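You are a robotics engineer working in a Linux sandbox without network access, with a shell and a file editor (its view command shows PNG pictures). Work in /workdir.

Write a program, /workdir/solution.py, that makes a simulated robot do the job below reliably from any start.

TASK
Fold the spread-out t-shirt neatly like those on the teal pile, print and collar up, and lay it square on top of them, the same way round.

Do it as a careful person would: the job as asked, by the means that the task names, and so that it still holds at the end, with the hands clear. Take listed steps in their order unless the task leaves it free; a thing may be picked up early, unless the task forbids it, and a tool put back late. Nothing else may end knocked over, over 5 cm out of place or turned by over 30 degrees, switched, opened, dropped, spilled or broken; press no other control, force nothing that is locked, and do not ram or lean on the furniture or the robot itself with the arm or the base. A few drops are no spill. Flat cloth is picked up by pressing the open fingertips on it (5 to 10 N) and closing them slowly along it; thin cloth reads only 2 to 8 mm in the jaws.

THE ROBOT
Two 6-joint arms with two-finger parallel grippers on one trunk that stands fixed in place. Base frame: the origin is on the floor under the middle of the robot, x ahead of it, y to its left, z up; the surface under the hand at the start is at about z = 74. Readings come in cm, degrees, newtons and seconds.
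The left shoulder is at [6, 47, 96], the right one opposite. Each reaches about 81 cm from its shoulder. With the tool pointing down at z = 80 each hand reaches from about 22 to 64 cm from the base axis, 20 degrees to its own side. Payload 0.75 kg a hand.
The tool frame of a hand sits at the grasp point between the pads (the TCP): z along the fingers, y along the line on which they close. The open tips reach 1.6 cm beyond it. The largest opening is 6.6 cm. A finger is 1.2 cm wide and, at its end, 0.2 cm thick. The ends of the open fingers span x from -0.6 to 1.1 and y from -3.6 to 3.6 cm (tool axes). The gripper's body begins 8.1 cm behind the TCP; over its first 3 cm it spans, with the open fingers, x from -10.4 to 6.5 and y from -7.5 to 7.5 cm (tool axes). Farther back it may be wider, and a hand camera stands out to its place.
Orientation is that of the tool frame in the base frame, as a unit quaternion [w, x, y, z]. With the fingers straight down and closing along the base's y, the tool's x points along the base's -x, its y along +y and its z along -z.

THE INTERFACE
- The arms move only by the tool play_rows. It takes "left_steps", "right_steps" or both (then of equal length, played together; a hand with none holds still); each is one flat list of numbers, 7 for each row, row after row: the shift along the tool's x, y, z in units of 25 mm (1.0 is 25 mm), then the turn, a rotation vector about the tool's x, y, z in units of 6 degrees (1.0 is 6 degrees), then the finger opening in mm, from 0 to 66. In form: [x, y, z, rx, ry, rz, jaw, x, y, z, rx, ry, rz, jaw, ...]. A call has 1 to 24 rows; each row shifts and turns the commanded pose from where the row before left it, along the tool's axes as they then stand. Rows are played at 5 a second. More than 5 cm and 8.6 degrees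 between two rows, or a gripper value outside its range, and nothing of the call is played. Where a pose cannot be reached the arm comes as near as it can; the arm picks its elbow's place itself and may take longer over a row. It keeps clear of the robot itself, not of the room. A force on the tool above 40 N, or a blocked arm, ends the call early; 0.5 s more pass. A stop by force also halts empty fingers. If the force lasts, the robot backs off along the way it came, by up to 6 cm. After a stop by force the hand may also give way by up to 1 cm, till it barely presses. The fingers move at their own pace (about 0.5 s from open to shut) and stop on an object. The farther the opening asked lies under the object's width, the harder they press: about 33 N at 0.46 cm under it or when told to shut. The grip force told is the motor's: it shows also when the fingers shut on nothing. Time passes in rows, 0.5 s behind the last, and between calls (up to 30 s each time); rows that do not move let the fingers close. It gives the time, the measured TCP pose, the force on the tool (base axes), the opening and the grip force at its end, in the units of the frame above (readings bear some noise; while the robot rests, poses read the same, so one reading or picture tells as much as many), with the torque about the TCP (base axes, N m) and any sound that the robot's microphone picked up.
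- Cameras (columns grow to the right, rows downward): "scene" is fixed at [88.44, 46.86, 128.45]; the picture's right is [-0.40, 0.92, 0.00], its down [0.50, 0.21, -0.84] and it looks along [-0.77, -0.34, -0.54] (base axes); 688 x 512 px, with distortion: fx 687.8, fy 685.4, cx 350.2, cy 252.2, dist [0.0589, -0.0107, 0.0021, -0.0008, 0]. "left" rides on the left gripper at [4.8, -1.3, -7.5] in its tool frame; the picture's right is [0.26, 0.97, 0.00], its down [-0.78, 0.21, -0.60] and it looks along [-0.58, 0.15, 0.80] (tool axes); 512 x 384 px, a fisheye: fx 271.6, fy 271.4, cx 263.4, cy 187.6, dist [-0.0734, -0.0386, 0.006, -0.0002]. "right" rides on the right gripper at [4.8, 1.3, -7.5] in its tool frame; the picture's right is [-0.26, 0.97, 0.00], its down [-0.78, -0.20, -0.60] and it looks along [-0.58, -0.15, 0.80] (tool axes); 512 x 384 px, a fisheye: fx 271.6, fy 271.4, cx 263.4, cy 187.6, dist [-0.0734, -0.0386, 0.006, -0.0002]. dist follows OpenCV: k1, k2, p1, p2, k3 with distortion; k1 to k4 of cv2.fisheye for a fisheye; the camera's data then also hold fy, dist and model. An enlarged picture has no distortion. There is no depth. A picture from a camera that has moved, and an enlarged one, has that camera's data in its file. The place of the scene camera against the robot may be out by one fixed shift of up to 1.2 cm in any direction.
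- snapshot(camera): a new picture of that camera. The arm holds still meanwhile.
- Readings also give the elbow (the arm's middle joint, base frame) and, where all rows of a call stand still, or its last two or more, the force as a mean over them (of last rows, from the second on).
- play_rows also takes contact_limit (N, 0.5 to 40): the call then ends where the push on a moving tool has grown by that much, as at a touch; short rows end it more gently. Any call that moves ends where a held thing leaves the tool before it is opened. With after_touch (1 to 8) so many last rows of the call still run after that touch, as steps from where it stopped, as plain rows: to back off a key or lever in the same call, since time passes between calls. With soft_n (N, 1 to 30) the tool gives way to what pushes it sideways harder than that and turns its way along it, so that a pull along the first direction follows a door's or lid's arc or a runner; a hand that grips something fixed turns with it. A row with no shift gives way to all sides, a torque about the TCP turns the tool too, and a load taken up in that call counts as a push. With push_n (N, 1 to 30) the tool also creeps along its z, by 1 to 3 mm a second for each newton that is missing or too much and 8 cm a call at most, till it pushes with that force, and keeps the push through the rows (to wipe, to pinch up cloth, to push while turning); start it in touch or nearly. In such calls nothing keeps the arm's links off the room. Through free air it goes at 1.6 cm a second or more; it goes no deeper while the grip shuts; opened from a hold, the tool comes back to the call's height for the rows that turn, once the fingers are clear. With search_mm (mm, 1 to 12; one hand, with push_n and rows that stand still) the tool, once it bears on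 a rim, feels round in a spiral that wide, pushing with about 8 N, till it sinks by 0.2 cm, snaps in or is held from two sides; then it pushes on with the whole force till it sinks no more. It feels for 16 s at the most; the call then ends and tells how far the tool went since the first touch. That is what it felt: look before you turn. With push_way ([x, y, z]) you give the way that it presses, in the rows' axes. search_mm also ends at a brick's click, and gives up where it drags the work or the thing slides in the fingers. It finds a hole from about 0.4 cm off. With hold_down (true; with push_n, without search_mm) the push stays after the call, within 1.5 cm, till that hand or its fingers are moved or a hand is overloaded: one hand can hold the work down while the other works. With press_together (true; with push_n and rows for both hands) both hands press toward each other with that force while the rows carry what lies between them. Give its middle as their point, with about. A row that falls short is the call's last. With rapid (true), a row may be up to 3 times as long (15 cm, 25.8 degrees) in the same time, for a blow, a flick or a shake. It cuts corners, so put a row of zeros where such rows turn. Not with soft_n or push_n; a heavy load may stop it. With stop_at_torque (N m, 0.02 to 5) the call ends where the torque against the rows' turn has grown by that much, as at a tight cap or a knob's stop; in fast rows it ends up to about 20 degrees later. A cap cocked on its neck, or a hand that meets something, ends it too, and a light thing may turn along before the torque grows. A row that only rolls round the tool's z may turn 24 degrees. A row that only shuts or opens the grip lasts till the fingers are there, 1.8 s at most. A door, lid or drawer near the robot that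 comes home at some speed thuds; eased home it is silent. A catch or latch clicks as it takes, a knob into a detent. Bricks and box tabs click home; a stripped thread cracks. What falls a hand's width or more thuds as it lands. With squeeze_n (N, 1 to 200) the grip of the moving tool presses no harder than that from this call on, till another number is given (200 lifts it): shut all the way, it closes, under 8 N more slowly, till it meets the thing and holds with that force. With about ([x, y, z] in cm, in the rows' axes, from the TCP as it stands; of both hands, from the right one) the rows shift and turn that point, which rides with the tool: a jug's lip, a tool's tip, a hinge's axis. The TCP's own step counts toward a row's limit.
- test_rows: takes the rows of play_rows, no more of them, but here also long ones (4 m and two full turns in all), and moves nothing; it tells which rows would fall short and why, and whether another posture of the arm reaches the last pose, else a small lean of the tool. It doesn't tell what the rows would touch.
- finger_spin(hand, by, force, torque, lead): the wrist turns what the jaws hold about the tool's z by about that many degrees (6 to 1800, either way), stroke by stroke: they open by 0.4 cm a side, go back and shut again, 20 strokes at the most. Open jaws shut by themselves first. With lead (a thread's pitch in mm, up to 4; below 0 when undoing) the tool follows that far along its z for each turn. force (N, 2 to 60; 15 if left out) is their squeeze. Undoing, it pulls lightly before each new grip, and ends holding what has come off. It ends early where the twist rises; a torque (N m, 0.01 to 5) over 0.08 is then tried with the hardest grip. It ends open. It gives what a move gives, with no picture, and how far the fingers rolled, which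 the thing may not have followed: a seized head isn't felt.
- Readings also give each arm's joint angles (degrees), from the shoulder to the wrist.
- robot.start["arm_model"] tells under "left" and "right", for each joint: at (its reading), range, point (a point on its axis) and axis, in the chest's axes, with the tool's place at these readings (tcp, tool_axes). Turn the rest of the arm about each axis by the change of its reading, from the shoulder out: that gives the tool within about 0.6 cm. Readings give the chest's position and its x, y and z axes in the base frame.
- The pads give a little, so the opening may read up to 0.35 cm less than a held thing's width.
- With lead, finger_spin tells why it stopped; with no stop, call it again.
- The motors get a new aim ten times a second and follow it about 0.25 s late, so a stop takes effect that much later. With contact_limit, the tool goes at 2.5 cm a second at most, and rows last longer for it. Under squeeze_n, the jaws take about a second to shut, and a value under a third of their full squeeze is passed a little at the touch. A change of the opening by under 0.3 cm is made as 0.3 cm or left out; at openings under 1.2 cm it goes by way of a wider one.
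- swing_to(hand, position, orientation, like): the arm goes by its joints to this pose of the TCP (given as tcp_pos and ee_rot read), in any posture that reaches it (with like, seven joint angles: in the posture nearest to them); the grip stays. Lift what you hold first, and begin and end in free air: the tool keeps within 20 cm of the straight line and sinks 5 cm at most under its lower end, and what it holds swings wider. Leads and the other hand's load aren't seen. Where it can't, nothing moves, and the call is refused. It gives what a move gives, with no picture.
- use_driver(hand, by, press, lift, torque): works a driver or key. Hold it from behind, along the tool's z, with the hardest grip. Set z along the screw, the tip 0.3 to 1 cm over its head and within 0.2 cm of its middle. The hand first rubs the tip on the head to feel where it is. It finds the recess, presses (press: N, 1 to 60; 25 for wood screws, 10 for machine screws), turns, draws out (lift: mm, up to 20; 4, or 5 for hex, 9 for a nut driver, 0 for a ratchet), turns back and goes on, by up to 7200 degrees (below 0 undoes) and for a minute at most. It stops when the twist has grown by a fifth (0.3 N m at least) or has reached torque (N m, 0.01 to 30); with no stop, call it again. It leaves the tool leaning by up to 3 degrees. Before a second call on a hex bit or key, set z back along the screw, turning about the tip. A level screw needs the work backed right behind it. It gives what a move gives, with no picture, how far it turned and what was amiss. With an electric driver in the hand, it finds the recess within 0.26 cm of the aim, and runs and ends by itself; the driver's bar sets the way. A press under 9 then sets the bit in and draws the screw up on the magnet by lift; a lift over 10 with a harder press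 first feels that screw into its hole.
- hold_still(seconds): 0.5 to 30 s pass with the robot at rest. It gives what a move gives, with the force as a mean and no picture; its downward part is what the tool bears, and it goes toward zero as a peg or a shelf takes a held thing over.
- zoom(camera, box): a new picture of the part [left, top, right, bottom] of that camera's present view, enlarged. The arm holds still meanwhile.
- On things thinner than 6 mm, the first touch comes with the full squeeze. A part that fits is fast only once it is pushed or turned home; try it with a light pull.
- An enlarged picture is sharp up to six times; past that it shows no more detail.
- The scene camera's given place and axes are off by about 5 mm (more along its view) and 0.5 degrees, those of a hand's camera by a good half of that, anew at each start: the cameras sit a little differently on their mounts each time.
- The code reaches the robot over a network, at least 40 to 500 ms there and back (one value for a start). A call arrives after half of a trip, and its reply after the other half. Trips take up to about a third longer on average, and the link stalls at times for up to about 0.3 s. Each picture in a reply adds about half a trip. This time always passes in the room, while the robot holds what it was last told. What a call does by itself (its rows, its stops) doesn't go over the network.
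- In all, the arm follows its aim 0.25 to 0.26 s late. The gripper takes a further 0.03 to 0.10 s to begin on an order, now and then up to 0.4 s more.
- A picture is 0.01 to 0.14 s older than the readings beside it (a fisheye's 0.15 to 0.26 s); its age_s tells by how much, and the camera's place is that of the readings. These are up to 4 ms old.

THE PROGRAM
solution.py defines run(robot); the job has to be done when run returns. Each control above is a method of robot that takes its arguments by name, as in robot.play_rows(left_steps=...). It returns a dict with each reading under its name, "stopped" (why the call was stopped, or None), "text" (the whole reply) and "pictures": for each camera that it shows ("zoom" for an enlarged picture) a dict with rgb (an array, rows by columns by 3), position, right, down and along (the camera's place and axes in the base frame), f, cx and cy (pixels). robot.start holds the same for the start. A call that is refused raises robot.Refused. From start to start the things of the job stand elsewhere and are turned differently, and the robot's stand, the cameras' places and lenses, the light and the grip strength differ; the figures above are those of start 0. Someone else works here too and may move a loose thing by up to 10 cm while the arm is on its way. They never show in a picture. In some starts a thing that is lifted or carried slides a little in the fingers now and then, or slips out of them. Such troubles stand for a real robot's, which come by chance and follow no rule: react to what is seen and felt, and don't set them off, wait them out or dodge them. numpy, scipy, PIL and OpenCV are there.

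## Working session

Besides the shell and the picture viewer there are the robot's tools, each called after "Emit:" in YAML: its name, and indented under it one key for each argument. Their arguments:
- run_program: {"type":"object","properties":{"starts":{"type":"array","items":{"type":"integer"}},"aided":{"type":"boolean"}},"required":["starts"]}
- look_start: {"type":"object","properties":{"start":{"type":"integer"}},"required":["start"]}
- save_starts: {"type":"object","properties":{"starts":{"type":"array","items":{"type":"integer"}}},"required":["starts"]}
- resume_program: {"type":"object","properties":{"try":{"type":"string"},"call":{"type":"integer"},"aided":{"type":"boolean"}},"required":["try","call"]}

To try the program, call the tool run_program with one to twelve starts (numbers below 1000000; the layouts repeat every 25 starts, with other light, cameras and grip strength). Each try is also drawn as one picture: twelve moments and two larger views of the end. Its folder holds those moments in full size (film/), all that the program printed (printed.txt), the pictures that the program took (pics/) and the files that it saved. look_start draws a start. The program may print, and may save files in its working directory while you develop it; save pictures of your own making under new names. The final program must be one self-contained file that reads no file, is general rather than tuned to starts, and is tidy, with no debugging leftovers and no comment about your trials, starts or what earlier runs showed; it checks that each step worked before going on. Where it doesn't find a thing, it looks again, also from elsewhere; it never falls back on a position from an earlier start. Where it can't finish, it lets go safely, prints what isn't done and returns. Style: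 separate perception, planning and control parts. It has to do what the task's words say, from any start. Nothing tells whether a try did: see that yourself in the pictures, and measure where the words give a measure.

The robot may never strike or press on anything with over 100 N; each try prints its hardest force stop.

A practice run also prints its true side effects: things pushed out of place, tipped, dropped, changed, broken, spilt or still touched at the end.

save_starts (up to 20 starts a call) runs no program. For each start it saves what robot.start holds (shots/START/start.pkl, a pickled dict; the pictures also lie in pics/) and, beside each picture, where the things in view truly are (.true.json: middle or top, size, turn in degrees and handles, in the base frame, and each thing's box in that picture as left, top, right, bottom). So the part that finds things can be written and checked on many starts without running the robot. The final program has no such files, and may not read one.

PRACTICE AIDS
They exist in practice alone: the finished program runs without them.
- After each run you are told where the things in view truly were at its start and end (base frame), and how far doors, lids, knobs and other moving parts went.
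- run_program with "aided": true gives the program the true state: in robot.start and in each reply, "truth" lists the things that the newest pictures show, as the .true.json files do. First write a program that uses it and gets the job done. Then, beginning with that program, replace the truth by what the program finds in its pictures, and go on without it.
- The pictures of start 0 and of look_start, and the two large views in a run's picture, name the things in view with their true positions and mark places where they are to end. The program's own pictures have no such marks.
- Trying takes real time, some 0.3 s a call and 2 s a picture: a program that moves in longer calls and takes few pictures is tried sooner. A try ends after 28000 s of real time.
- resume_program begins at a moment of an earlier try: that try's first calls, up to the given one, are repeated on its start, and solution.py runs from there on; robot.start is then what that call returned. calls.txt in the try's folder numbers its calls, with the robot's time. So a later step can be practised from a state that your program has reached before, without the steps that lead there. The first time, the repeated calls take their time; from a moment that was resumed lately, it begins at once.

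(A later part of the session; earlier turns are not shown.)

```bash
cd /workdir; cat src/b_perception.py
```

```text
# ---------------------------------------------------------------- perception

class View:
    """One picture: where it shows cloth or bare table, and the rays along the border between them."""

    TEAL, BRIGHT = 0.14, 70

    def __init__(self, camera, picture, hand_pose=None):
        self.camera = camera
        self.position = np.array(picture["position"], float)
        left, _, right = np.linalg.svd(np.array([picture["right"], picture["down"], picture["along"]], float).T)
        self.axes = left @ right
        self.lens = np.array([[picture["f"], 0, picture["cx"]],
                              [0, picture.get("fy", picture["f"]), picture["cy"]], [0, 0, 1.0]])
        self.distortion = np.array(picture.get("dist", [0] * 5), float)
        self.fisheye = picture.get("model") == "fisheye"
        self.basis = np.eye(6)
        if hand_pose:
            self.basis = np.c_[error_basis(camera, *hand_pose, self.position), np.kron(np.eye(2), hand_pose[1])]

        red, green, blue = cv2.GaussianBlur(picture["rgb"].astype(np.float32), (0, 0), 0.8).transpose(2, 0, 1)
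        teal = np.minimum(green - red, 1.5 * (blue - red)) / (green + red + 20)
        cloth = cv2.morphologyEx((teal > self.TEAL).astype(np.uint8), cv2.MORPH_OPEN, np.ones((3, 3), np.uint8))
        contours = [c for c in cv2.findContours(cloth, cv2.RETR_EXTERNAL, cv2.CHAIN_APPROX_NONE)[0] if len(c) > 30]
        filled = cv2.drawContours(np.zeros_like(cloth), contours, -1, 1, cv2.FILLED) > 0
        self.labels = np.where(filled, 1.0, -1.0 * (green > self.BRIGHT)).astype(np.float32)
        self.printed = (filled & (cloth == 0) & (green > self.BRIGHT)).astype(np.float32)
        self.border = self._rays(self._border_pixels(contours, filled, teal, green))

    def _border_pixels(self, contours, filled, teal, green):
        """Sub-pixel points of the cloth's outline, except where the dark robot or the picture's rim makes it."""
        def sample(image, pixels):
            return map_coordinates(image, pixels.T[::-1], order=1, mode="nearest")

        pixels = np.concatenate([c[::2, 0] for c in contours] + [np.zeros((0, 2))])
        slope_y, slope_x = np.gradient(cv2.GaussianBlur(filled.astype(np.float32), (0, 0), 2))
        out = -np.c_[sample(slope_x, pixels), sample(slope_y, pixels)]
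        out /= np.linalg.norm(out, axis=1)[:, None] + 1e-9
        beyond = sample(green, pixels + 3.5 * out)
        good = (beyond > np.maximum(sample(green, pixels - 3 * out), self.BRIGHT))
        good &= sample(teal, pixels + 4 * out) < self.TEAL / 2
        good &= (pixels > 4).all(1) & (pixels < np.array(filled.shape[::-1]) - 5).all(1)
        if self.fisheye:
            good &= np.linalg.norm(pixels - self.lens[:2, 2], axis=1) < 0.9 * self.lens[0, 0]
        inner, outer = sample(teal, pixels), sample(teal, pixels + 1.5 * out)
        step = np.clip(1.5 * (inner - self.TEAL) / np.maximum(inner - outer, 1e-3), -1, 2)
        return (pixels + out * step[:, None])[good]

    def _rays(self, pixels):
        if not len(pixels):
            return np.zeros((0, 3))
        undistort = cv2.fisheye.undistortPoints if self.fisheye else cv2.undistortPoints
        flat = undistort(pixels.reshape(-1, 1, 2), self.lens, self.distortion).reshape(-1, 2)
        rays = np.c_[flat, np.ones(len(flat))] @ self.axes.T
        rays /= np.linalg.norm(rays, axis=1)[:, None]
        return rays[rays[:, 2] < -0.3]

    def correction(self, calibration):
        """The camera's true place and the turn that puts its rays right."""
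        error = self.basis @ calibration.values[self.camera]
        return self.position + error[3:], turn(error[:3])

    def sample(self, image, points, calibration):
        """Values of an image at points of the room; 0 where they are out of view."""
        position, twist = self.correction(calibration)
        local = (points - position) @ twist @ self.axes
        in_view = local[:, 2] > np.linalg.norm(local, axis=1) * (0.55 if self.fisheye else 0.75)
        local[~in_view] = UP
        project = cv2.fisheye.projectPoints if self.fisheye else cv2.projectPoints
        pixels = project(local.reshape(-1, 1, 3), np.zeros(3), np.zeros(3), self.lens, self.distortion)[0]
        return in_view * map_coordinates(image, pixels.reshape(-1, 2).T[::-1], order=1)


def polygon_distance(points, polygon):
    """Distance from a polygon's outline, negative inside."""
    edges = np.roll(polygon, -1, 0) - polygon
    dx, dy = points[:, :1] - polygon[:, 0], points[:, 1:] - polygon[:, 1]
    along = np.clip((dx * edges[:, 0] + dy * edges[:, 1]) / (edges ** 2).sum(1), 0, 1)
    distance = np.sqrt(((dx - along * edges[:, 0]) ** 2 + (dy - along * edges[:, 1]) ** 2).min(1))
    crossings = ((dy < 0) != (dy < edges[:, 1])) & ((dx * edges[:, 1] < dy * edges[:, 0]) == (edges[:, 1] > 0))
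    return np.where(crossings.sum(1) % 2, -distance, distance)


class Garment:
    """A t-shirt's outline on the table, cut off along the folds that it has."""

    HALF = np.array([(0, 16.65), (26.5, 16.65), (24.6, 20.6), (34, 26),
                     (41.1, 13.8), (44.2, 6.6), (45.1, 5.4), (43.9, 3)])
    PATTERN = np.vstack([HALF, [(43.5, 0)], HALF[::-1] * [1, -1]])
    HEM_CORNER, SLEEVE_CORNER, LENGTH = HALF[0], HALF[3], HALF[:, 0].max()
    X, Y, YAW, SIZE, HEIGHT = range(5)
    SIDE, END = {LEFT: [5, 6], RIGHT: [7, 8]}, [9, 10]
    THIN, NO_FOLD = 0.3, 99

    def __init__(self):
        self.values = np.array([0, 0, 0, 1, self.THIN] + [self.NO_FOLD] * 4 + [-self.NO_FOLD] * 2, float)
        self.prior = self.values.copy()
        self.spread = np.array([20, 20, 30, 0.03] + [0] * 7, float)

    def expect(self, index, value, spread):
        """Set values, and how far a fit may take them from there."""
        self.values[index] = self.prior[index] = value
        self.spread[index] = spread
        return self

    def place(self, frame):
        return self.expect([self.X, self.Y, self.YAW], [*frame.origin[:2], frame.yaw], [20, 20, 30])

    def keep_shape(self, slack):
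        """Take the measured shape as known, but for this much slack in the folds."""
        folds = [index for index in self.SIDE[LEFT] + self.SIDE[RIGHT] + self.END if self.spread[index]]
        self.expect(folds, self.values[folds], slack)
        return self.expect([self.SIZE, self.HEIGHT], self.values[[self.SIZE, self.HEIGHT]], 0)

    def copy(self):
        return copy.deepcopy(self)

    @property
    def frame(self):
        return Frame(self.values[:2], self.values[self.YAW])

    @property
    def size(self):
        return self.values[self.SIZE]

    @property
    def length(self):
        return self.LENGTH * self.size

    @property
    def top(self):
        return TABLE + self.values[self.HEIGHT]

    @property
    def start(self):
        """Where the outline begins along u: at the hem, or at the fold across."""
        return max(self.values[self.END].mean(), 0)

    @property
    def middle(self):
        return self.frame((self.start + self.length) / 2, 0)

    def is_folded(self, side):
        return self.values[self.SIDE[side]].max() < self.NO_FOLD / 2

    def fold_line(self, side, u):
        """Distance from the centre line to the fold on one side."""
        first, last = self.values[self.SIDE[side]]
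        return first + (last - first) * (u - self.start) / (self.length - self.start)

    def box(self):
        """With both sides folded: a frame in the middle of the end opposite the collar, the length and the width."""
        ends = [self.frame(u, (self.fold_line(LEFT, u) - self.fold_line(RIGHT, u)) / 2)
                for u in (self.start, self.length)]
        width = self.values[self.SIDE[LEFT] + self.SIDE[RIGHT]].sum() / 2
        return Frame(ends[0], yaw_of(ends[1] - ends[0])), self.length - self.start, width

    def distance(self, points):
        """Distance from the outline, negative inside."""
        local = self.frame.local(points)
        u, v = local.T
        left, right = self.values[self.END]
        return np.max([polygon_distance(local, self.PATTERN * self.size), v - self.fold_line(LEFT, u),
                       -v - self.fold_line(RIGHT, u), (left + right) / 2 + (left - right) * v / 20 - u], 0)

    def miss(self, origins, rays):
        """How far rays pass outside the garment, given its thickness."""
        left, right = (self.values[self.HEIGHT] if self.is_folded(side) else self.THIN for side in (LEFT, RIGHT))
        height = np.where(self.frame.local(strike(origins, rays, TABLE))[:, 1] > 0, left, right)
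        return np.min([self.distance(strike(origins, rays, TABLE + share * height)) for share in (0.2, 0.85)], 0)

    def outline(self, step=1.0):
        """Evenly spaced points of the outline."""
        corners = np.vstack([self.PATTERN, self.PATTERN[:1]]) * self.size
        run = np.r_[0, np.cumsum(np.linalg.norm(np.diff(corners, axis=0), axis=1))]
        u, v = (np.interp(np.arange(0, run[-1], step), run, axis) for axis in corners.T)
        u = np.maximum(u, self.start)
        v = np.clip(v, -self.fold_line(RIGHT, u), self.fold_line(LEFT, u))
        cells = np.unique(np.round(np.c_[u, v] / step), axis=0, return_index=True)[1]
        return np.array([self.frame(u[i], v[i]) for i in cells])


def strike(origins, rays, z):
    """Where rays meet a level."""
    return origins + rays * ((z - origins[:, 2]) / rays[:, 2])[:, None]


class Sight:
    """Pictures of one state of the table, taken together."""

    XS, YS = np.arange(5.0, 100), np.arange(-65.0, 75)
    GRID = np.stack(np.meshgrid(XS, YS, [TABLE], indexing="ij"), -1).reshape(-1, 3)

    def __init__(self, views, calibration):
        self.views, self.calibration = views, calibration

    def around(self, point, radius):
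        """The same pictures, with only the border that lies near a point."""
        views = [copy.copy(view) for view in self.views]
        for view in views:
            origins, rays = Sight([view], self.calibration).rays()
            view.border = view.border[np.linalg.norm(strike(origins, rays, TABLE) - point, axis=1) < radius]
        return Sight(views, self.calibration)

    def rays(self):
        origins, rays = [], []
        for view in self.views:
            position, twist = view.correction(self.calibration)
            origins.append(np.tile(position, (len(view.border), 1)))
            rays.append(view.border @ twist.T)
        return np.concatenate(origins), np.concatenate(rays)

    def cloth_at(self, points):
        """1 where the pictures show cloth, -1 where they show none, 0 where they don't tell."""
        votes = np.array([view.sample(view.labels, points, self.calibration) for view in self.views])
        return votes.sum(0) / np.maximum(np.abs(votes).sum(0), 1)

    def print_on(self, garment):
        """Area and middle of the print that shows on top of a garment, from the picture with the best view of it."""
        cells = self.GRID[garment.distance(self.GRID) < -1.5] + UP * (garment.top - TABLE)

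        def quality(view):
            seen = np.abs(view.sample(view.labels, cells, self.calibration)).mean()
            return seen ** 4 * unit(view.position - cells.mean(0))[2]

        view = max(self.views, key=quality)
        printed = view.sample(view.printed, cells, self.calibration)
        return printed.sum(), printed @ cells / max(printed.sum(), 1e-9)

    def search(self, garment, turns, radius=np.inf, others=()):
        """Move a garment to where it covers most cloth and least table, within a radius of where it was."""
        cloth = self.cloth_at(self.GRID)
        for other in others:
            cloth[other.distance(self.GRID) < 1] = -1
        cloth = cloth.reshape(len(self.XS), -1)
        allowed = np.linalg.norm(self.GRID - garment.middle, axis=1) < radius
        span = np.arange(-36.0, 37)
        patch = np.stack(np.meshgrid(span, span, indexing="ij"), -1).reshape(-1, 2)
        pivot, trial, found = (garment.start + garment.length) / 2, garment.copy(), []
        for yaw in garment.frame.yaw + np.asarray(turns):
            inside = trial.place(Frame(-pivot * heading(yaw), yaw)).distance(patch) < 0
            score = cv2.filter2D(cloth, -1, inside.reshape(len(span), -1) * 1.0, borderType=cv2.BORDER_CONSTANT)
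            score = np.where(allowed, score.ravel(), -np.inf)
            found.append((score.max(), yaw, score.argmax()))
        _, yaw, cell = max(found)
        garment.place(Frame(self.GRID[cell] - pivot * heading(yaw), yaw))

    def fit(self, garments, calibrate=False, scales=(3, 2, 2, 1.3, 1.3, .8, .8, .5, .5, .4, .4)):
        """Fit outlines, and the calibration if asked, to the border rays. Returns how many rays agree."""
        cameras = list(self.calibration.values) if calibrate else []
        for scale in scales:
            origins, rays = self.rays()
            misses = np.array([garment.miss(origins, rays) for garment in garments])
            owner, miss = misses.argmin(0), misses.min(0)
            reach = (TABLE - origins[:, 2]) / rays[:, 2]
            slopes, pulls, spreads, normal = [], [], [], np.zeros((len(miss), 2))
            for number, garment in enumerate(garments):
                mine = (owner == number) & (miss < 12)
                slope = np.zeros((len(miss), len(garment.values)))
                for index in np.flatnonzero(garment.spread):
                    trial = garment.copy()
                    trial.values[index] += 1e-4
                    slope[mine, index] = (trial.miss(origins[mine], rays[mine]) - miss[mine]) / 1e-4
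                normal -= slope[:, :2]
                slopes.append(slope)
                pulls.append(garment.prior - garment.values)
                spreads.append(garment.spread)
            shift = np.c_[normal, -(normal * rays[:, :2]).sum(1) / rays[:, 2]]
            by_pose = np.c_[np.radians(1) * reach[:, None] * np.cross(rays, shift), shift]
            parts = np.split(by_pose, np.cumsum([len(view.border) for view in self.views])[:-1])
            for camera in cameras:
                values = self.calibration.values[camera]
                slopes.append(np.vstack([part @ view.basis if view.camera == camera
                                         else np.zeros((len(part), len(values)))
                                         for part, view in zip(parts, self.views)]))
                pulls.append(-values)
                spreads.append(Calibration.SPREAD[camera])
            slope, pull, spread = np.hstack(slopes), np.concatenate(pulls), np.concatenate(spreads)
            stiffness = 1 / np.maximum(spread, 1e-6) ** 2
            weight = 0.3 * (45 / np.maximum(reach, 35)) ** 2 / (scale ** 2 + miss ** 2) / (1 + (miss / scale / 3) ** 2)
            step = np.linalg.solve(slope.T @ (slope * weight[:, None]) + np.diag(stiffness),
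                                   stiffness * pull - slope.T @ (weight * miss))
            for values in [g.values for g in garments] + [self.calibration.values[c] for c in cameras]:
                values += step[:len(values)]
                step = step[len(values):]
        return np.exp(-(miss / 0.4) ** 2).sum()

    def border_of(self, garment, others=()):
        """Border points that belong to a garment, and how far outside its outline each lies."""
        origins, rays = self.rays()
        miss = garment.miss(origins, rays)
        mine = miss < np.min([np.full(len(miss), 12.0)] + [other.miss(origins, rays) for other in others], 0)
        return strike(origins, rays, (TABLE + garment.top) / 2)[mine], miss[mine]

    def edge(self, frame, u, side, expected):
        """How far to one side the cloth reaches at a place along a frame."""
        vs = np.arange(4, expected + 2, 0.1)
        cloth = self.cloth_at(np.array([frame(u, side * v, TABLE + Garment.THIN) for v in vs]))
        bare = np.flatnonzero(cloth < 0)
        return vs[bare[0]] if len(bare) else expected

    def agreement(self, garments):
        """Share of the border near the garments that runs along their outlines; a print's border doesn't count."""
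        origins, rays = self.rays()
        misses = np.array([garment.miss(origins, rays) for garment in garments])
        miss = misses.min(0)
        in_print = np.array([garment.start > 0 for garment in garments])[misses.argmin(0)] & (miss < -1.5)
        return (np.sum(np.abs(miss) < 1.5) + 10) / (np.sum((miss < 12) & ~in_print) + 10)

    def protrusion(self, garment, others=()):
        """How far cloth sticks out of a garment's outline."""
        miss = np.sort(self.border_of(garment, others)[1])
        return miss[-8] if len(miss) > 8 else np.inf

    def support(self, garment, others=()):
        """Share of a garment's outline that the pictures bear out."""
        points, miss = self.border_of(garment, others)
        points = points[np.abs(miss) < 1, :2]
        if not len(points):
            return 0.0
        gaps = np.linalg.norm(garment.outline()[:, None, :2] - points, axis=2).min(1)
        return np.mean(gaps < 1.5 + garment.values[Garment.HEIGHT] / 4)


def folded(size, width, length, height):
    """Outline of a fully folded shirt of about these measures."""
    garment = Garment().expect(Garment.SIZE, size, 0).expect(Garment.HEIGHT, height, 0.4 * height)
    garment.expect(Garment.SIDE[LEFT] + Garment.SIDE[RIGHT], width / 2, 1.5)
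    return garment.expect(Garment.END, garment.length - length, 2)


def find_spread_shirt(sight):
    """Find the spread shirt and calibrate the arms and cameras on its outline."""
    shirt = Garment()
    sight.search(shirt, range(-180, 180, 5))
    sight.fit([shirt], calibrate=True, scales=(6, 6, 4, 4, 3, 3, 2, 2, 1.3, 1.3, .8, .8, .5, .5))
    return shirt


def find_pile(sight, shirt):
    """Find the pile, and which way its collar lies."""
    pile = folded(shirt.size, 0.42 * shirt.length, 0.5 * shirt.length, 4)
    sight.search(pile, range(-90, 90, 6), others=[shirt])
    pivot = (pile.start + pile.length) / 2
    trials = [pile.copy().place(Frame(pile.middle - pivot * heading(yaw), yaw))
              for yaw in wrap(pile.frame.yaw + np.arange(0, 360, 90))]
    return max(trials, key=lambda trial: sight.fit([shirt.copy(), trial]))


def find_again(sight, shirt, pile):
    """Find shirt and pile near where they should be. Returns how well the pictures agree, and both."""
    shirt, pile = shirt.copy(), pile.copy()
    sight.search(shirt, range(-24, 25, 4), 15, others=[pile])
    sight.search(pile, range(-18, 19, 6), 12, others=[shirt])
    return sight.fit([shirt, pile]), shirt, pile


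def find_hem(sight, strip):
    """Put a strip's outline on its hem end, which alone lies on the table; unchanged if that isn't seen."""
    seen = strip.copy().keep_shape(0.7)
    agreeing = sight.around(strip.frame(0, 0), 14).fit([seen])
    return seen if agreeing > 30 and np.linalg.norm(seen.frame(0, 0) - strip.frame(0, 0)) < 6 else strip




def find_pile_below(sight, pile):
    """The pile as it is seen past a hanging shirt: where it was, unless it clearly lies elsewhere."""
    if sight.support(pile) > 0.75:
        return pile
    trials = [pile.copy().place(Frame(pile.frame.origin + (x, y, 0), pile.frame.yaw))
              for x in range(-9, 10, 3) for y in range(-9, 10, 3)]
    for trial in trials:
        sight.fit([trial], scales=(2, 1.3, .8, .5, .5))
    moved = max(trials, key=sight.support)
    return moved if sight.support(moved) > sight.support(pile) + 0.15 else pile
```

```bash
cd /workdir; cat src/c_planning.py
```

```text
# ---------------------------------------------------------------- planning

VIEWPOINTS = [{"left": ((42, 30, 98), 50), "right": ((40, -4, 98), -50)},
              {"left": ((45, 33, 106), -80), "right": ((40, -22, 106), 80)},
              {"left": ((28, 22, 110), 0), "right": ((30, -14, 110), 20)}]
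SPRING_BACK = 0.8, 2.0  # width that a strip gains at hem and shoulders when it is handled
NEAREST_X = 25.0  # nearer than this, a hand at the table meets the robot's own frame

# A station is a place for the shirt where both hands reach all that a fold needs. The shirt is slid there by
# two fingertips (holds, in its own axes), on a way that bulges round the pile.
Station = namedtuple("Station", "frame holds bulge")
SIDE_STATIONS = {LEFT: Station(Frame((39.5, -4), 62), {"left": (38, 12), "right": (7, -14)}, (0, 0)),
                 RIGHT: Station(Frame((30.5, -5.5), 84), {"left": (35, 5), "right": (3, 4)}, (0, 0))}
ACROSS_STATION = Station(Frame((69.5, 0), 180), {"left": (40.5, 0), "right": (12, 0.5)}, (5, 6))

# A grip is the pose in which open fingers press on the cloth, and the hand's shift while they close.
Grip = namedtuple("Grip", "pose shift")


def reaching(hand, tip, yaw, jaw, depth=1.0):
    """Pose at a tip, with the fingers as nearly straight down as the reach allows."""
    return Pose(tip, lean(hand, tip, tool(yaw), depth=depth), jaw)


def view_poses(viewpoint):
    return {hand: reaching(hand, np.array(tip, float), yaw, OPEN) for hand, (tip, yaw) in viewpoint.items()}


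def viewpoints_over(pile):
    """The right hand's camera above each long side of the pile in turn."""
    return [{"left": VIEWPOINTS[2]["left"], "right": (pile.middle + (0, -7 * side, 32), 80 * side)}
            for side in (LEFT, RIGHT)]


def raised(pose, height):
    return pose._replace(tip=pose.tip + height * UP)


def clear_of_pile(station, shirt, pile):
    """The station, moved to the left as far as it takes for the shirt to lie clear of the pile."""
    frame = station.frame
    while pile.distance(shirt.copy().place(frame).outline()).min() < 2.5:
        frame = Frame(frame.origin + (0, 0.5, 0), frame.yaw)
    return station._replace(frame=frame)


def fold_line(shirt, side, width):
    """Where to fold a side, by u. A strip opens a little as it hangs, most at the shoulders, so it starts narrower."""
    def line(u):
        half = (width - np.interp(u / shirt.length, (0, 1), SPRING_BACK)) / 2
        return half + (np.clip(0.6 * (half - shirt.fold_line(-side, u)), -1, 1) if shirt.is_folded(-side) else 0)
    return line


def plan_slide(shirt, station):
    """Fingertip paths that slide the shirt to a station and keep it taut between the hands."""
    start, goal = shirt.frame, station.frame
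    bulge = at_height(station.bulge, 0) * min(abs(wrap(goal.yaw - start.yaw)) / 90, 1)

    def frame_at(share):
        frame = start.toward(goal, share, shirt.length / 2)
        return Frame(frame.origin + bulge * np.sin(np.pi * share), frame.yaw)

    def usable(hand, hold):
        tips = [frame_at(share)(*hold) for share in (0, 0.5, 1)]
        return all(tip[0] > NEAREST_X + 1.5 and tilt(reaching(hand, tip, 0, 0).rot) < 30 for tip in tips)

    inside = start.local(Sight.GRID[shirt.distance(Sight.GRID) < -2.2])
    holds = {}
    for hand, wanted in station.holds.items():
        nearest = inside[np.argsort(np.linalg.norm(inside - np.multiply(wanted, shirt.size), axis=1))]
        holds[hand] = next((hold for hold in nearest if usable(hand, hold)), None)
    if any(hold is None for hold in holds.values()) or np.linalg.norm(holds["left"] - holds["right"]) < 20:
        raise Unfinished("the shirt lies where the hands cannot slide it")

    way = max(np.linalg.norm(goal(*hold) - start(*hold)) for hold in holds.values())
    frames = [frame_at(share) for share in np.linspace(0, 1, int(way / 1.6) + 3)]
    halfway, paths = frame_at(0.5), {}
    for hand, hold in holds.items():
        stretch = 0.5 * unit(hold - np.mean(list(holds.values()), 0))
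        yaw = bearing(hand, halfway(*hold)) - halfway.yaw
        paths[hand] = [reaching(hand, frame(*(hold + stretch * min(i / 3, 1)), shirt.top), frame.yaw + yaw, 0, depth=3)
                       for i, frame in enumerate(frames)]
    return paths


class SideFold:
    """One side is taken at hem and sleeve, carried over in an arc and stroked flat."""

    JAW, STROKE_JAW = 40, 25
    EDGE = {"left": (32.3, 25.0), "right": (2.2, 16.65)}
    # Cloth in the fingers and in the bend of the fold, and the way that the body is drawn along.
    TAKE_UP = {LEFT: {"left": 8.8, "right": 6.8}, RIGHT: {"left": 9.8, "right": 5.4}}
    STROKE = {"left": 6.0, "right": 3.8}

    def __init__(self, shirt, side, line, edges):
        frame, self.inward = shirt.frame, -side * shirt.frame.v
        self.yaw, self.grips, self.ends = frame.yaw, {}, {}
        self.height = (shirt.top if shirt.is_folded(-side) else TABLE + 0.6) + 1.7
        for hand, (u, v) in edges.items():
            tip, rot = frame(u, side * (v - 1), TABLE + Garment.THIN), tool(frame.yaw)
            pose = Pose(tip, lean(hand, tip, rot, axis=rot[:, 1], depth=2), self.JAW)
            self.grips[hand] = Grip(pose, self.inward * 0.9)
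            self.ends[hand] = frame(u, side * min(2 * line(u) - v + self.TAKE_UP[side][hand], v - 2), self.height)

    def within_reach(self):
        grips = [grip.pose for grip in self.grips.values()]
        strokes = [path[-1] for path in self.release().values()]
        return (all(tilt(pose.rot) < 20 for pose in grips) and all(tilt(pose.rot) < 30 for pose in strokes)
                and all(pose.tip[0] > NEAREST_X - 1.5 for pose in grips + strokes))

    def carry(self, tips):
        paths = {}
        for hand, start in tips.items():
            end = self.ends[hand] + 1.3 * UP
            rise = 0.4 * np.linalg.norm(end - start)
            paths[hand] = [reaching(hand, start + (end - start) * (1 - np.cos(angle)) / 2 + rise * np.sin(angle) * UP,
                                    self.yaw, 0) for angle in np.linspace(0, np.pi, 13)[1:]]
        return paths

    def release(self):
        return {hand: [reaching(hand, end + self.inward * way, self.yaw, jaw)
                       for way, jaw in stroke(self.STROKE[hand], self.STROKE_JAW)]
                for hand, end in self.ends.items()}


def stroke(length, jaw):
    """Way and jaw opening, step by step, of letting go and stroking on."""
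    return [(0, 0), (0.25, jaw)] + [(0.25 + length * share, jaw) for share in (0.15, 0.4, 0.7, 1)]


def side_by_side(frame, places, jaws=0, half_span=7.2, splay=70):
    """Paths of both hands, leaning apart, through places (u, z) on the axis of a frame that points ahead."""
    paths = {}
    for hand, side in zip(HANDS, (LEFT, RIGHT)):
        rot = turn(-10 * side * frame.u) @ tool(frame.yaw + side * splay)
        tips = [frame(u, side * half_span, z) for u, z in places]
        paths[hand] = [Pose(tip, lean(hand, tip, rot, depth=1.5), jaw)
                       for tip, jaw in zip(tips, np.broadcast_to(jaws, len(tips)))]
    return paths


def joined(*parts):
    return {hand: [pose for part in parts for pose in part[hand]] for hand in parts[0]}


class FoldAcross:
    """The strip is lifted by its shoulders, which draws the hem nearer, and the collar is laid over the hem."""

    JAW, SPLAY, LIFT = 40, 50, 22.5
    INSET = 2.4, 0.85  # from the collar's end and from the side
    GATHER = 0.6  # way of each hand toward the middle as it closes
    BEND, BEYOND_GRIP = 5.1, 8.2  # cloth in the bend of the fold, and from where the hands let go to the collar's end

    def __init__(self, strip, length):
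        box, self.strip_length, _ = strip.box()
        self.frame, self.length = Frame(box(self.strip_length, 0), box.yaw + 180), length
        half_span = np.mean([strip.fold_line(side, strip.length) for side in (LEFT, RIGHT)]) - self.INSET[1]
        poses = side_by_side(self.frame, [(self.INSET[0], TABLE + 0.5)], self.JAW, half_span, self.SPLAY)
        self.grips = {hand: Grip(poses[hand][0], 0.9 * heading(self.frame.yaw + side * (self.SPLAY - 90)))
                      for hand, side in zip(HANDS, (LEFT, RIGHT))}
        self.half_span = half_span - self.GATHER

    def within_reach(self):
        return all(NEAREST_X + 0.5 < grip.pose.tip[0] < NEAREST_X + 5.5 and abs(grip.pose.tip[1]) < 14
                   for grip in self.grips.values()) and abs(wrap(self.frame.yaw)) < 8

    def paths(self, frame, places, jaws=0):
        return side_by_side(frame, places, jaws, self.half_span, self.SPLAY)

    def lift(self):
        return self.paths(self.frame, [(self.INSET[0] + 0.7 + np.sin(np.pi * share), TABLE + 1 + self.LIFT * share)
                                       for share in np.linspace(0, 1, 8)[1:]])

    def drawn(self, strip):
        """The strip's outline, moved as far as lifting it draws the hem."""
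        return strip.copy().place(Frame(strip.frame(0.62 * self.LIFT, 0), strip.frame.yaw))

    def spine(self, drawn):
        """Frame in the middle of the fold that gives the upper half its length, with the hem lying as it does."""
        hem = drawn.box()[0].origin
        yaw = yaw_of(hem - self.frame(self.INSET[0], 0, 0))
        return Frame(hem - (self.strip_length - self.length - self.BEND) * heading(yaw), yaw)

    def carry(self, spine):
        """The lean of the stroke is taken early, so that the arms lag in the same way all along."""
        over, end, top = -2, self.length - self.BEYOND_GRIP, TABLE + self.length - 1.4
        start = spine.local(self.frame(self.INSET[0] + 0.7, 0))[0]
        arc = [(over + (end - over) * np.sin(angle), TABLE + 4.5 + (top - TABLE - 4.5) * np.cos(angle))
               for angle in np.linspace(0, np.pi / 2, 10)]
        level = self.paths(spine, [((start + over) / 2, (top + TABLE + self.LIFT) / 2)])
        return joined(level, self.steady(self.paths(spine, arc), spine))

    def release(self, spine):
        return self.steady(self.stroke(spine), spine)

    def stroke(self, spine):
        ways, jaws = zip(*stroke(3.8, 25))
        return self.paths(spine, [(self.length - self.BEYOND_GRIP + way, TABLE + 3.5) for way in ways], jaws)

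    def steady(self, paths, spine):
        last = self.stroke(spine)
        return {hand: [pose._replace(rot=last[hand][-1].rot) for pose in path] for hand, path in paths.items()}


class Transfer:
    """The folded shirt is taken at the corners of its fold, hung over the pile and laid down collar first."""

    JAW, INSET, LIFT = 55, 1.2, 27
    OVERHANG = 2.0  # of the fold, behind the fingertips

    def __init__(self, parcel):
        self.frame, self.length, _ = parcel.box()
        poses = side_by_side(self.frame, [(self.INSET, TABLE + 1.3)], self.JAW, half_span=6.9)
        self.grips = {hand: Grip(path[0], self.frame.u * 0.9) for hand, path in poses.items()}

    def lift(self):
        return side_by_side(self.frame, [(self.INSET + 10 * share ** 2, TABLE + 2 + self.LIFT * share)
                                         for share in np.linspace(0, 1, 7)[1:]])

    def target(self, pile):
        """The frame of the folded shirt lying centred on the pile, as nearly as the robot's frame allows."""
        box, length, _ = pile.box()
        start = (length - self.length) / 2
        return Frame(box(start + max(NEAREST_X - 0.7 - box(start + self.OVERHANG, 0)[0], 0), 0), box.yaw)

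    def carry(self, pile):
        target = self.target(pile)
        start = Frame(self.frame(self.INSET + 10, 0), self.frame.yaw)
        end = Frame(target(self.length + 1, 0), target.yaw)
        return joined(*[side_by_side(start.toward(end, share), [(0, pile.top + self.length + 2.5)])
                        for share in np.linspace(0, 1, 7)[1:]])

    def lower(self, pile):
        shares = np.linspace(0, 1, 13)
        back = (shares + np.sin(shares * np.pi / 2)) / 2
        high = (1 - shares + np.cos(shares * np.pi / 2)) / 2
        way = zip(self.OVERHANG + (self.length - 1) * (1 - back), pile.top + 3 + (self.length - 4.5) * high)
        return side_by_side(self.target(pile), [(self.length + 1, pile.top + self.length + 2.5), *way])

    def release(self, pile):
        return side_by_side(self.target(pile), [(self.OVERHANG, pile.top + 2.7)] * 4, (0, 28, 28, 28))
```

```bash
cd /workdir; cat src/d_control.py; cat src/e_job.py
```

```text
# ---------------------------------------------------------------- control

class Arms:
    """Moves the hands through true poses, and tells where they are and whether they hold cloth."""

    MAX_ROWS, MAX_SHIFT, MAX_TURN = 24, 4.9, 8.4
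    CLOSING = (0, .13, .26, .39, .52, .65, 1, 1, 1)  # a small last step would be left out, and the grip be weak

    def __init__(self, robot, calibration):
        self.robot, self.calibration, self.reading = robot, calibration, robot.start
        self.trail = []
        self.aim = {hand: Pose(*self.read(hand), min(10 * self.reading[f"{hand}_opening"], OPEN)) for hand in HANDS}

    def read(self, hand):
        w, x, y, z = self.reading[f"{hand}_ee_rot"]
        rot = Rotation.from_quat([x, y, z, w]).as_matrix()
        return np.array(self.reading[f"{hand}_tcp_pos"]) + TCP_TO_TIP * rot[:, 2], rot

    def pose(self, hand):
        return Pose(*self.calibration.shifted(hand, *self.read(hand), 1), self.aim[hand].jaw)

    def tips(self):
        return {hand: self.pose(hand).tip for hand in HANDS}

    def holds(self, hand):
        return (self.aim[hand].jaw == 0 and self.reading[f"{hand}_opening"] > 0.08
                and self.reading[f"{hand}_grasp_force"] > 0.7)

    def follow(self, paths, step=4.4, trim=(0, 0, 0), **options):
        """Go through paths of equal length. `trim` is the share of the present lag to make up for, by axis."""
        poses = {}
        for hand, path in paths.items():
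            lag = np.clip(self.aim[hand].tip - self.read(hand)[0], -2.5, 2.5) * trim
            poses[hand] = [self.aim[hand]]
            for pose in path:
                tip, rot = self.calibration.shifted(hand, pose.tip, pose.rot, -1)
                poses[hand].append(Pose(tip + lag, rot, pose.jaw))
        rows = []
        for legs in zip(*[zip(path, path[1:]) for path in poses.values()]):
            count = max(max(np.linalg.norm(b.tip - a.tip) / step, np.linalg.norm(turn_between(a.rot, b.rot)) / 7.5)
                        for a, b in legs)
            for share in np.linspace(0, 1, int(count) + 2)[1:]:
                rows.append({hand: self._between(hand, a, b, share) for hand, (a, b) in zip(poses, legs)})
        return self._play(rows, options)

    @staticmethod
    def _between(hand, first, second, share):
        tip = first.tip + share * (second.tip - first.tip)
        rot = first.rot @ turn(share * turn_between(first.rot, second.rot))
        return Pose(tip, lean(hand, tip, rot), first.jaw + share * (second.jaw - first.jaw))

    def _step(self, hand, pose):
        """The seven numbers that take a hand's aim toward a pose."""
        aim = self.aim[hand]
        twist = turn_between(aim.rot, pose.rot)
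        twist *= min(1, self.MAX_TURN / max(np.linalg.norm(twist), 1e-9))
        rot = aim.rot @ turn(twist)
        swing = TCP_TO_TIP * (rot[:, 2] - aim.rot[:, 2])
        shift = pose.tip - aim.tip - swing
        shift *= min(1, self.MAX_SHIFT / max(np.linalg.norm(shift), 1e-9))
        self.aim[hand] = Pose(aim.tip + shift + swing, rot, float(np.clip(pose.jaw, 0, OPEN)))
        return [float(value) for value in (*aim.rot.T @ shift / 2.5, *twist / 6, self.aim[hand].jaw)]

    def _play(self, rows, options):
        """Play rows, going on past those that fall short. False if a force, a loss or repeated stops ended it."""
        stops = 0
        while rows:
            batch = rows[:self.MAX_ROWS]
            steps = {f"{hand}_steps": [value for row in batch for value in self._step(hand, row[hand])]
                     for hand in batch[0]}
            self.reading = self.robot.play_rows(**steps, **options)
            stopped = self.reading["stopped"] or ""
            early = re.search(r"(?:stopped in|the arm can:) row (\d+)", self.reading["text"])
            done = int(np.clip(int(early.group(1)), 1, len(batch))) if early else len(batch)
            last, rows = batch[done - 1], rows[done:]
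            if early or stopped or "push_n" in options:
                for hand, pose in last.items():
                    self.aim[hand] = Pose(*self.read(hand), pose.jaw)
            if "push_n" in options and rows:
                sunk = {hand: self.aim[hand].tip[2] - pose.tip[2] for hand, pose in last.items()}
                rows = [{hand: raised(pose, sunk[hand]) for hand, pose in row.items()} for row in [last] * 2 + rows]
            stops += bool(early)
            if (stopped and not ("left the tool" in stopped and "push_n" in options)) or stops > 8:
                return False
        return True

    def travel(self, goals):
        """Rise clear of the cloth, then go to poses in free air."""
        paths = {}
        for hand, goal in goals.items():
            here = self.pose(hand)
            clear = raised(here, float(np.clip(TABLE + 15 - here.tip[2], 0, 8)))
            paths[hand] = [clear, goal, goal]
        if not self.follow(paths):
            raise Unfinished("an arm was stopped on its way")

    def hover(self, poses):
        """Come to rest above poses, from the outside so that the hands keep apart while they turn."""
        above = {hand: raised(pose, 7) for hand, pose in poses.items()}
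        outward = 4 * unit(above["left"].tip - above["right"].tip)
        self.travel({hand: pose._replace(tip=pose.tip + side * outward + 4 * UP)
                     for (hand, pose), side in zip(sorted(above.items()), (LEFT, RIGHT))})
        self.follow({hand: [pose, pose] for hand, pose in above.items()})

    def press(self, paths, force, rest):
        """Set the fingertips on the first poses of paths, then go along them while pressing down."""
        self.follow({hand: [raised(path[0], 2), raised(path[0], 0.6)] for hand, path in paths.items()})
        return self.follow({hand: [raised(path[0], 0.2)] * rest + [raised(pose, 0.2) for pose in path[1:]]
                            for hand, path in paths.items()}, trim=(1, 1, 0.7), push_n=force)

    def pinch(self, grips):
        """Press the open fingers on the cloth, close them slowly and lift a little. Returns the hands that got none."""
        self.press({hand: [Pose(pose.tip + shift * share, pose.rot, pose.jaw * (1 - share)) for share in self.CLOSING]
                    for hand, (pose, shift) in grips.items()}, force=6, rest=6)
        self.follow({hand: [Pose(pose.tip + shift + 2 * UP, pose.rot, 0)] for hand, (pose, shift) in grips.items()})
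        self.trail = [{hand: self.pose(hand) for hand in HANDS}]
        return [hand for hand in grips if not self.holds(hand)]

    def carry(self, paths, step=4.4):
        """Go through paths with the cloth. If a hand loses it, take it back the way it came and let go."""
        arrived = self.follow(paths, step)
        ahead = [dict(zip(paths, poses)) for poses in zip(*paths.values())]
        gone = np.argmin([np.linalg.norm(poses["left"].tip - self.pose("left").tip) for poses in ahead])
        self.trail += ahead[:gone + 1]
        if arrived and all(self.holds(hand) for hand in HANDS):
            return True
        self.follow({hand: [poses[hand] for poses in self.trail[::-1]] for hand in HANDS}, step)
        self.let_go()
        return False

    def let_go(self, hands=HANDS):
        """Lift the fingertips off, open them and rise."""
        poses = {hand: self.pose(hand) for hand in hands}
        self.follow({hand: [raised(pose, 1.5), raised(pose, 1.8)._replace(jaw=40), raised(pose, 6)._replace(jaw=40)]
                     for hand, pose in poses.items()})

    def views(self, cameras=HANDS + ("scene",), pictures=None):
        """New pictures, or given ones, of the robot as it stands."""
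        return [View(camera, (pictures or self.robot.snapshot(camera=camera)["pictures"])[camera],
                     self.read(camera) if camera in HANDS else None) for camera in cameras]


# ---------------------------------------------------------------- the job

class Job:
    TRIES = 3

    def __init__(self, robot):
        self.calibration = Calibration()
        self.arms = Arms(robot, self.calibration)
        self.start_pictures = robot.start["pictures"]
        self.shirt = self.pile = self.sight = None
        self.width = self.length = 0.0

    def look_from(self, viewpoints):
        views = []
        for viewpoint in viewpoints:
            self.arms.travel(view_poses(viewpoint))
            views += self.arms.views()
        return views

    def well_seen(self):
        return min(self.sight.support(self.shirt, [self.pile]), self.sight.support(self.pile, [self.shirt])) > 0.6

    def survey(self):
        """Find shirt and pile, calibrate the robot on them and take the pile's measures."""
        views = self.arms.views(self.start_pictures, self.start_pictures)
        for _ in range(self.TRIES):
            self.sight = Sight(views + self.look_from(VIEWPOINTS), self.calibration)
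            self.shirt = find_spread_shirt(self.sight)
            self.pile = find_pile(self.sight, self.shirt)
            self.sight.fit([self.shirt, self.pile], calibrate=True, scales=(1, .7, .5, .4, .3, .3, .3))
            if self.well_seen():
                _, length, self.width = self.pile.box()
                self.length = length + 0.6
                self.shirt.keep_shape(0)
                self.pile.keep_shape(0)
                return
            views = []
        raise Unfinished("no spread shirt and pile were found")

    def observe(self, *outcomes):
        """Find shirt and pile again, from more places if need be. The shirt is as before or like one of `outcomes`."""
        expected = [(shirt, self.pile) for shirt in (self.shirt, *outcomes)]
        for viewpoints in (VIEWPOINTS[1:], VIEWPOINTS):
            self.sight = Sight(self.look_from(viewpoints), self.calibration)
            _, self.shirt, self.pile = max((find_again(self.sight, *pair) for pair in expected), key=lambda x: x[0])
            if self.well_seen():
                return
        raise Unfinished("the shirt doesn't lie as it should")

    def approach(self, poses):
        """Hover over poses and check that the shirt still lies as it was seen; if not, look for it again."""
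        self.arms.hover(poses)
        if Sight(self.arms.views(), self.calibration).agreement([self.shirt, self.pile]) > 0.6:
            return True
        self.observe()
        return False

    def slide_to(self, station):
        station = clear_of_pile(station, self.shirt, self.pile)
        paths = plan_slide(self.shirt, station)
        if not self.approach({hand: path[0] for hand, path in paths.items()}):
            return
        self.arms.press(paths, force=3, rest=5)
        start, tips = self.shirt.frame, self.arms.tips()
        holds = {hand: start.local(path[0].tip) for hand, path in paths.items()}
        yaw = yaw_of(tips["left"] - tips["right"]) - yaw_of(holds["left"] - holds["right"])
        self.shirt.place(Frame(tips["right"] - Frame((0, 0), yaw)(*holds["right"]), yaw))
        self.observe()

    def grasp(self, grips):
        """Pinch the cloth with both hands, a little farther in for a hand that misses."""
        if not self.approach({hand: grip.pose for hand, grip in grips.items()}):
            return False
        missed = self.arms.pinch(grips)
        if missed:
            self.arms.let_go(missed)
            again = {hand: Grip(pose._replace(tip=pose.tip + shift), shift) for hand, (pose, shift) in grips.items()}
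            missed = self.arms.pinch({hand: again[hand] for hand in missed})
        if missed:
            self.arms.let_go()
            self.observe()
        return not missed

    def fold_side(self, side):
        for _ in range(2 * self.TRIES):
            line = fold_line(self.shirt, side, self.width)
            edges = {hand: (u, self.sight.edge(self.shirt.frame, u, side, v))
                     for hand, (u, v) in zip(SideFold.EDGE, np.array(list(SideFold.EDGE.values())) * self.shirt.size)}
            fold = SideFold(self.shirt, side, line, edges)
            if not fold.within_reach():
                self.slide_to(SIDE_STATIONS[side])
            elif self.grasp(fold.grips):
                if self.arms.carry(fold.carry(self.arms.tips())):
                    self.arms.follow(fold.release(), trim=(1, 1, 0.7))
                wanted = [line(0), line(self.shirt.length)]
                self.observe(self.shirt.copy().expect(Garment.SIDE[side], wanted, 3).expect(Garment.HEIGHT, 1.2, 0))
                if max(self.shirt.values[Garment.SIDE[side]] - wanted) < 4:
                    return
        raise Unfinished("the side of the shirt could not be folded")

    def fold_across(self):
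        for _ in range(2 * self.TRIES):
            fold = FoldAcross(self.shirt, self.length)
            if not fold.within_reach():
                self.slide_to(ACROSS_STATION)
            elif self.grasp(fold.grips):
                spine = fold.spine(fold.drawn(self.shirt))
                if self.arms.carry(fold.lift(), step=3.5):
                    spine = fold.spine(find_hem(Sight(self.arms.views(), self.calibration), fold.drawn(self.shirt)))
                    if self.arms.carry(fold.carry(spine), step=3.5):
                        self.arms.follow(fold.release(spine), trim=(1, 1, 1))
                parcel = folded(self.shirt.size, self.width, self.length, 2.2)
                self.observe(parcel.place(Frame(spine(-parcel.start, 0), spine.yaw)))
                if self.shirt.start > 0:
                    return
        raise Unfinished("the shirt could not be folded in half")

    def lay_on_pile(self):
        if self.sight.protrusion(self.shirt, [self.pile]) > 4:
            raise Unfinished("the folded shirt is untidy")
        for _ in range(2 * self.TRIES):
            transfer = Transfer(self.shirt)
            if self.grasp(transfer.grips):
                if self.arms.carry(joined(transfer.lift(), transfer.carry(self.pile)), step=3.5):
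                    self.pile = find_pile_below(Sight(self.arms.views(), self.calibration), self.pile)
                    self.arms.follow(transfer.lower(self.pile), step=2.5)
                    self.arms.follow(transfer.release(self.pile), trim=(1, 1, 0.7))
                    self.sight = Sight(self.look_from(viewpoints_over(self.pile)), self.calibration)
                    return
                self.observe()
        raise Unfinished("the folded shirt could not be taken up")


def run(robot):
    job = Job(robot)
    steps = [("find the shirt and the pile", job.survey),
             ("fold the left side", lambda: job.fold_side(LEFT)),
             ("fold the right side", lambda: job.fold_side(RIGHT)),
             ("fold the shirt in half", job.fold_across),
             ("lay it on the pile", job.lay_on_pile)]
    for number, (_, step) in enumerate(steps):
        try:
            step()
        except (Unfinished, robot.Refused) as reason:
            print(f"Stopped: {reason}. Not done: {', '.join(name for name, _ in steps[number:])}.")
            job.arms.let_go()
            return
    print("The shirt is folded and lies on the pile.")
```

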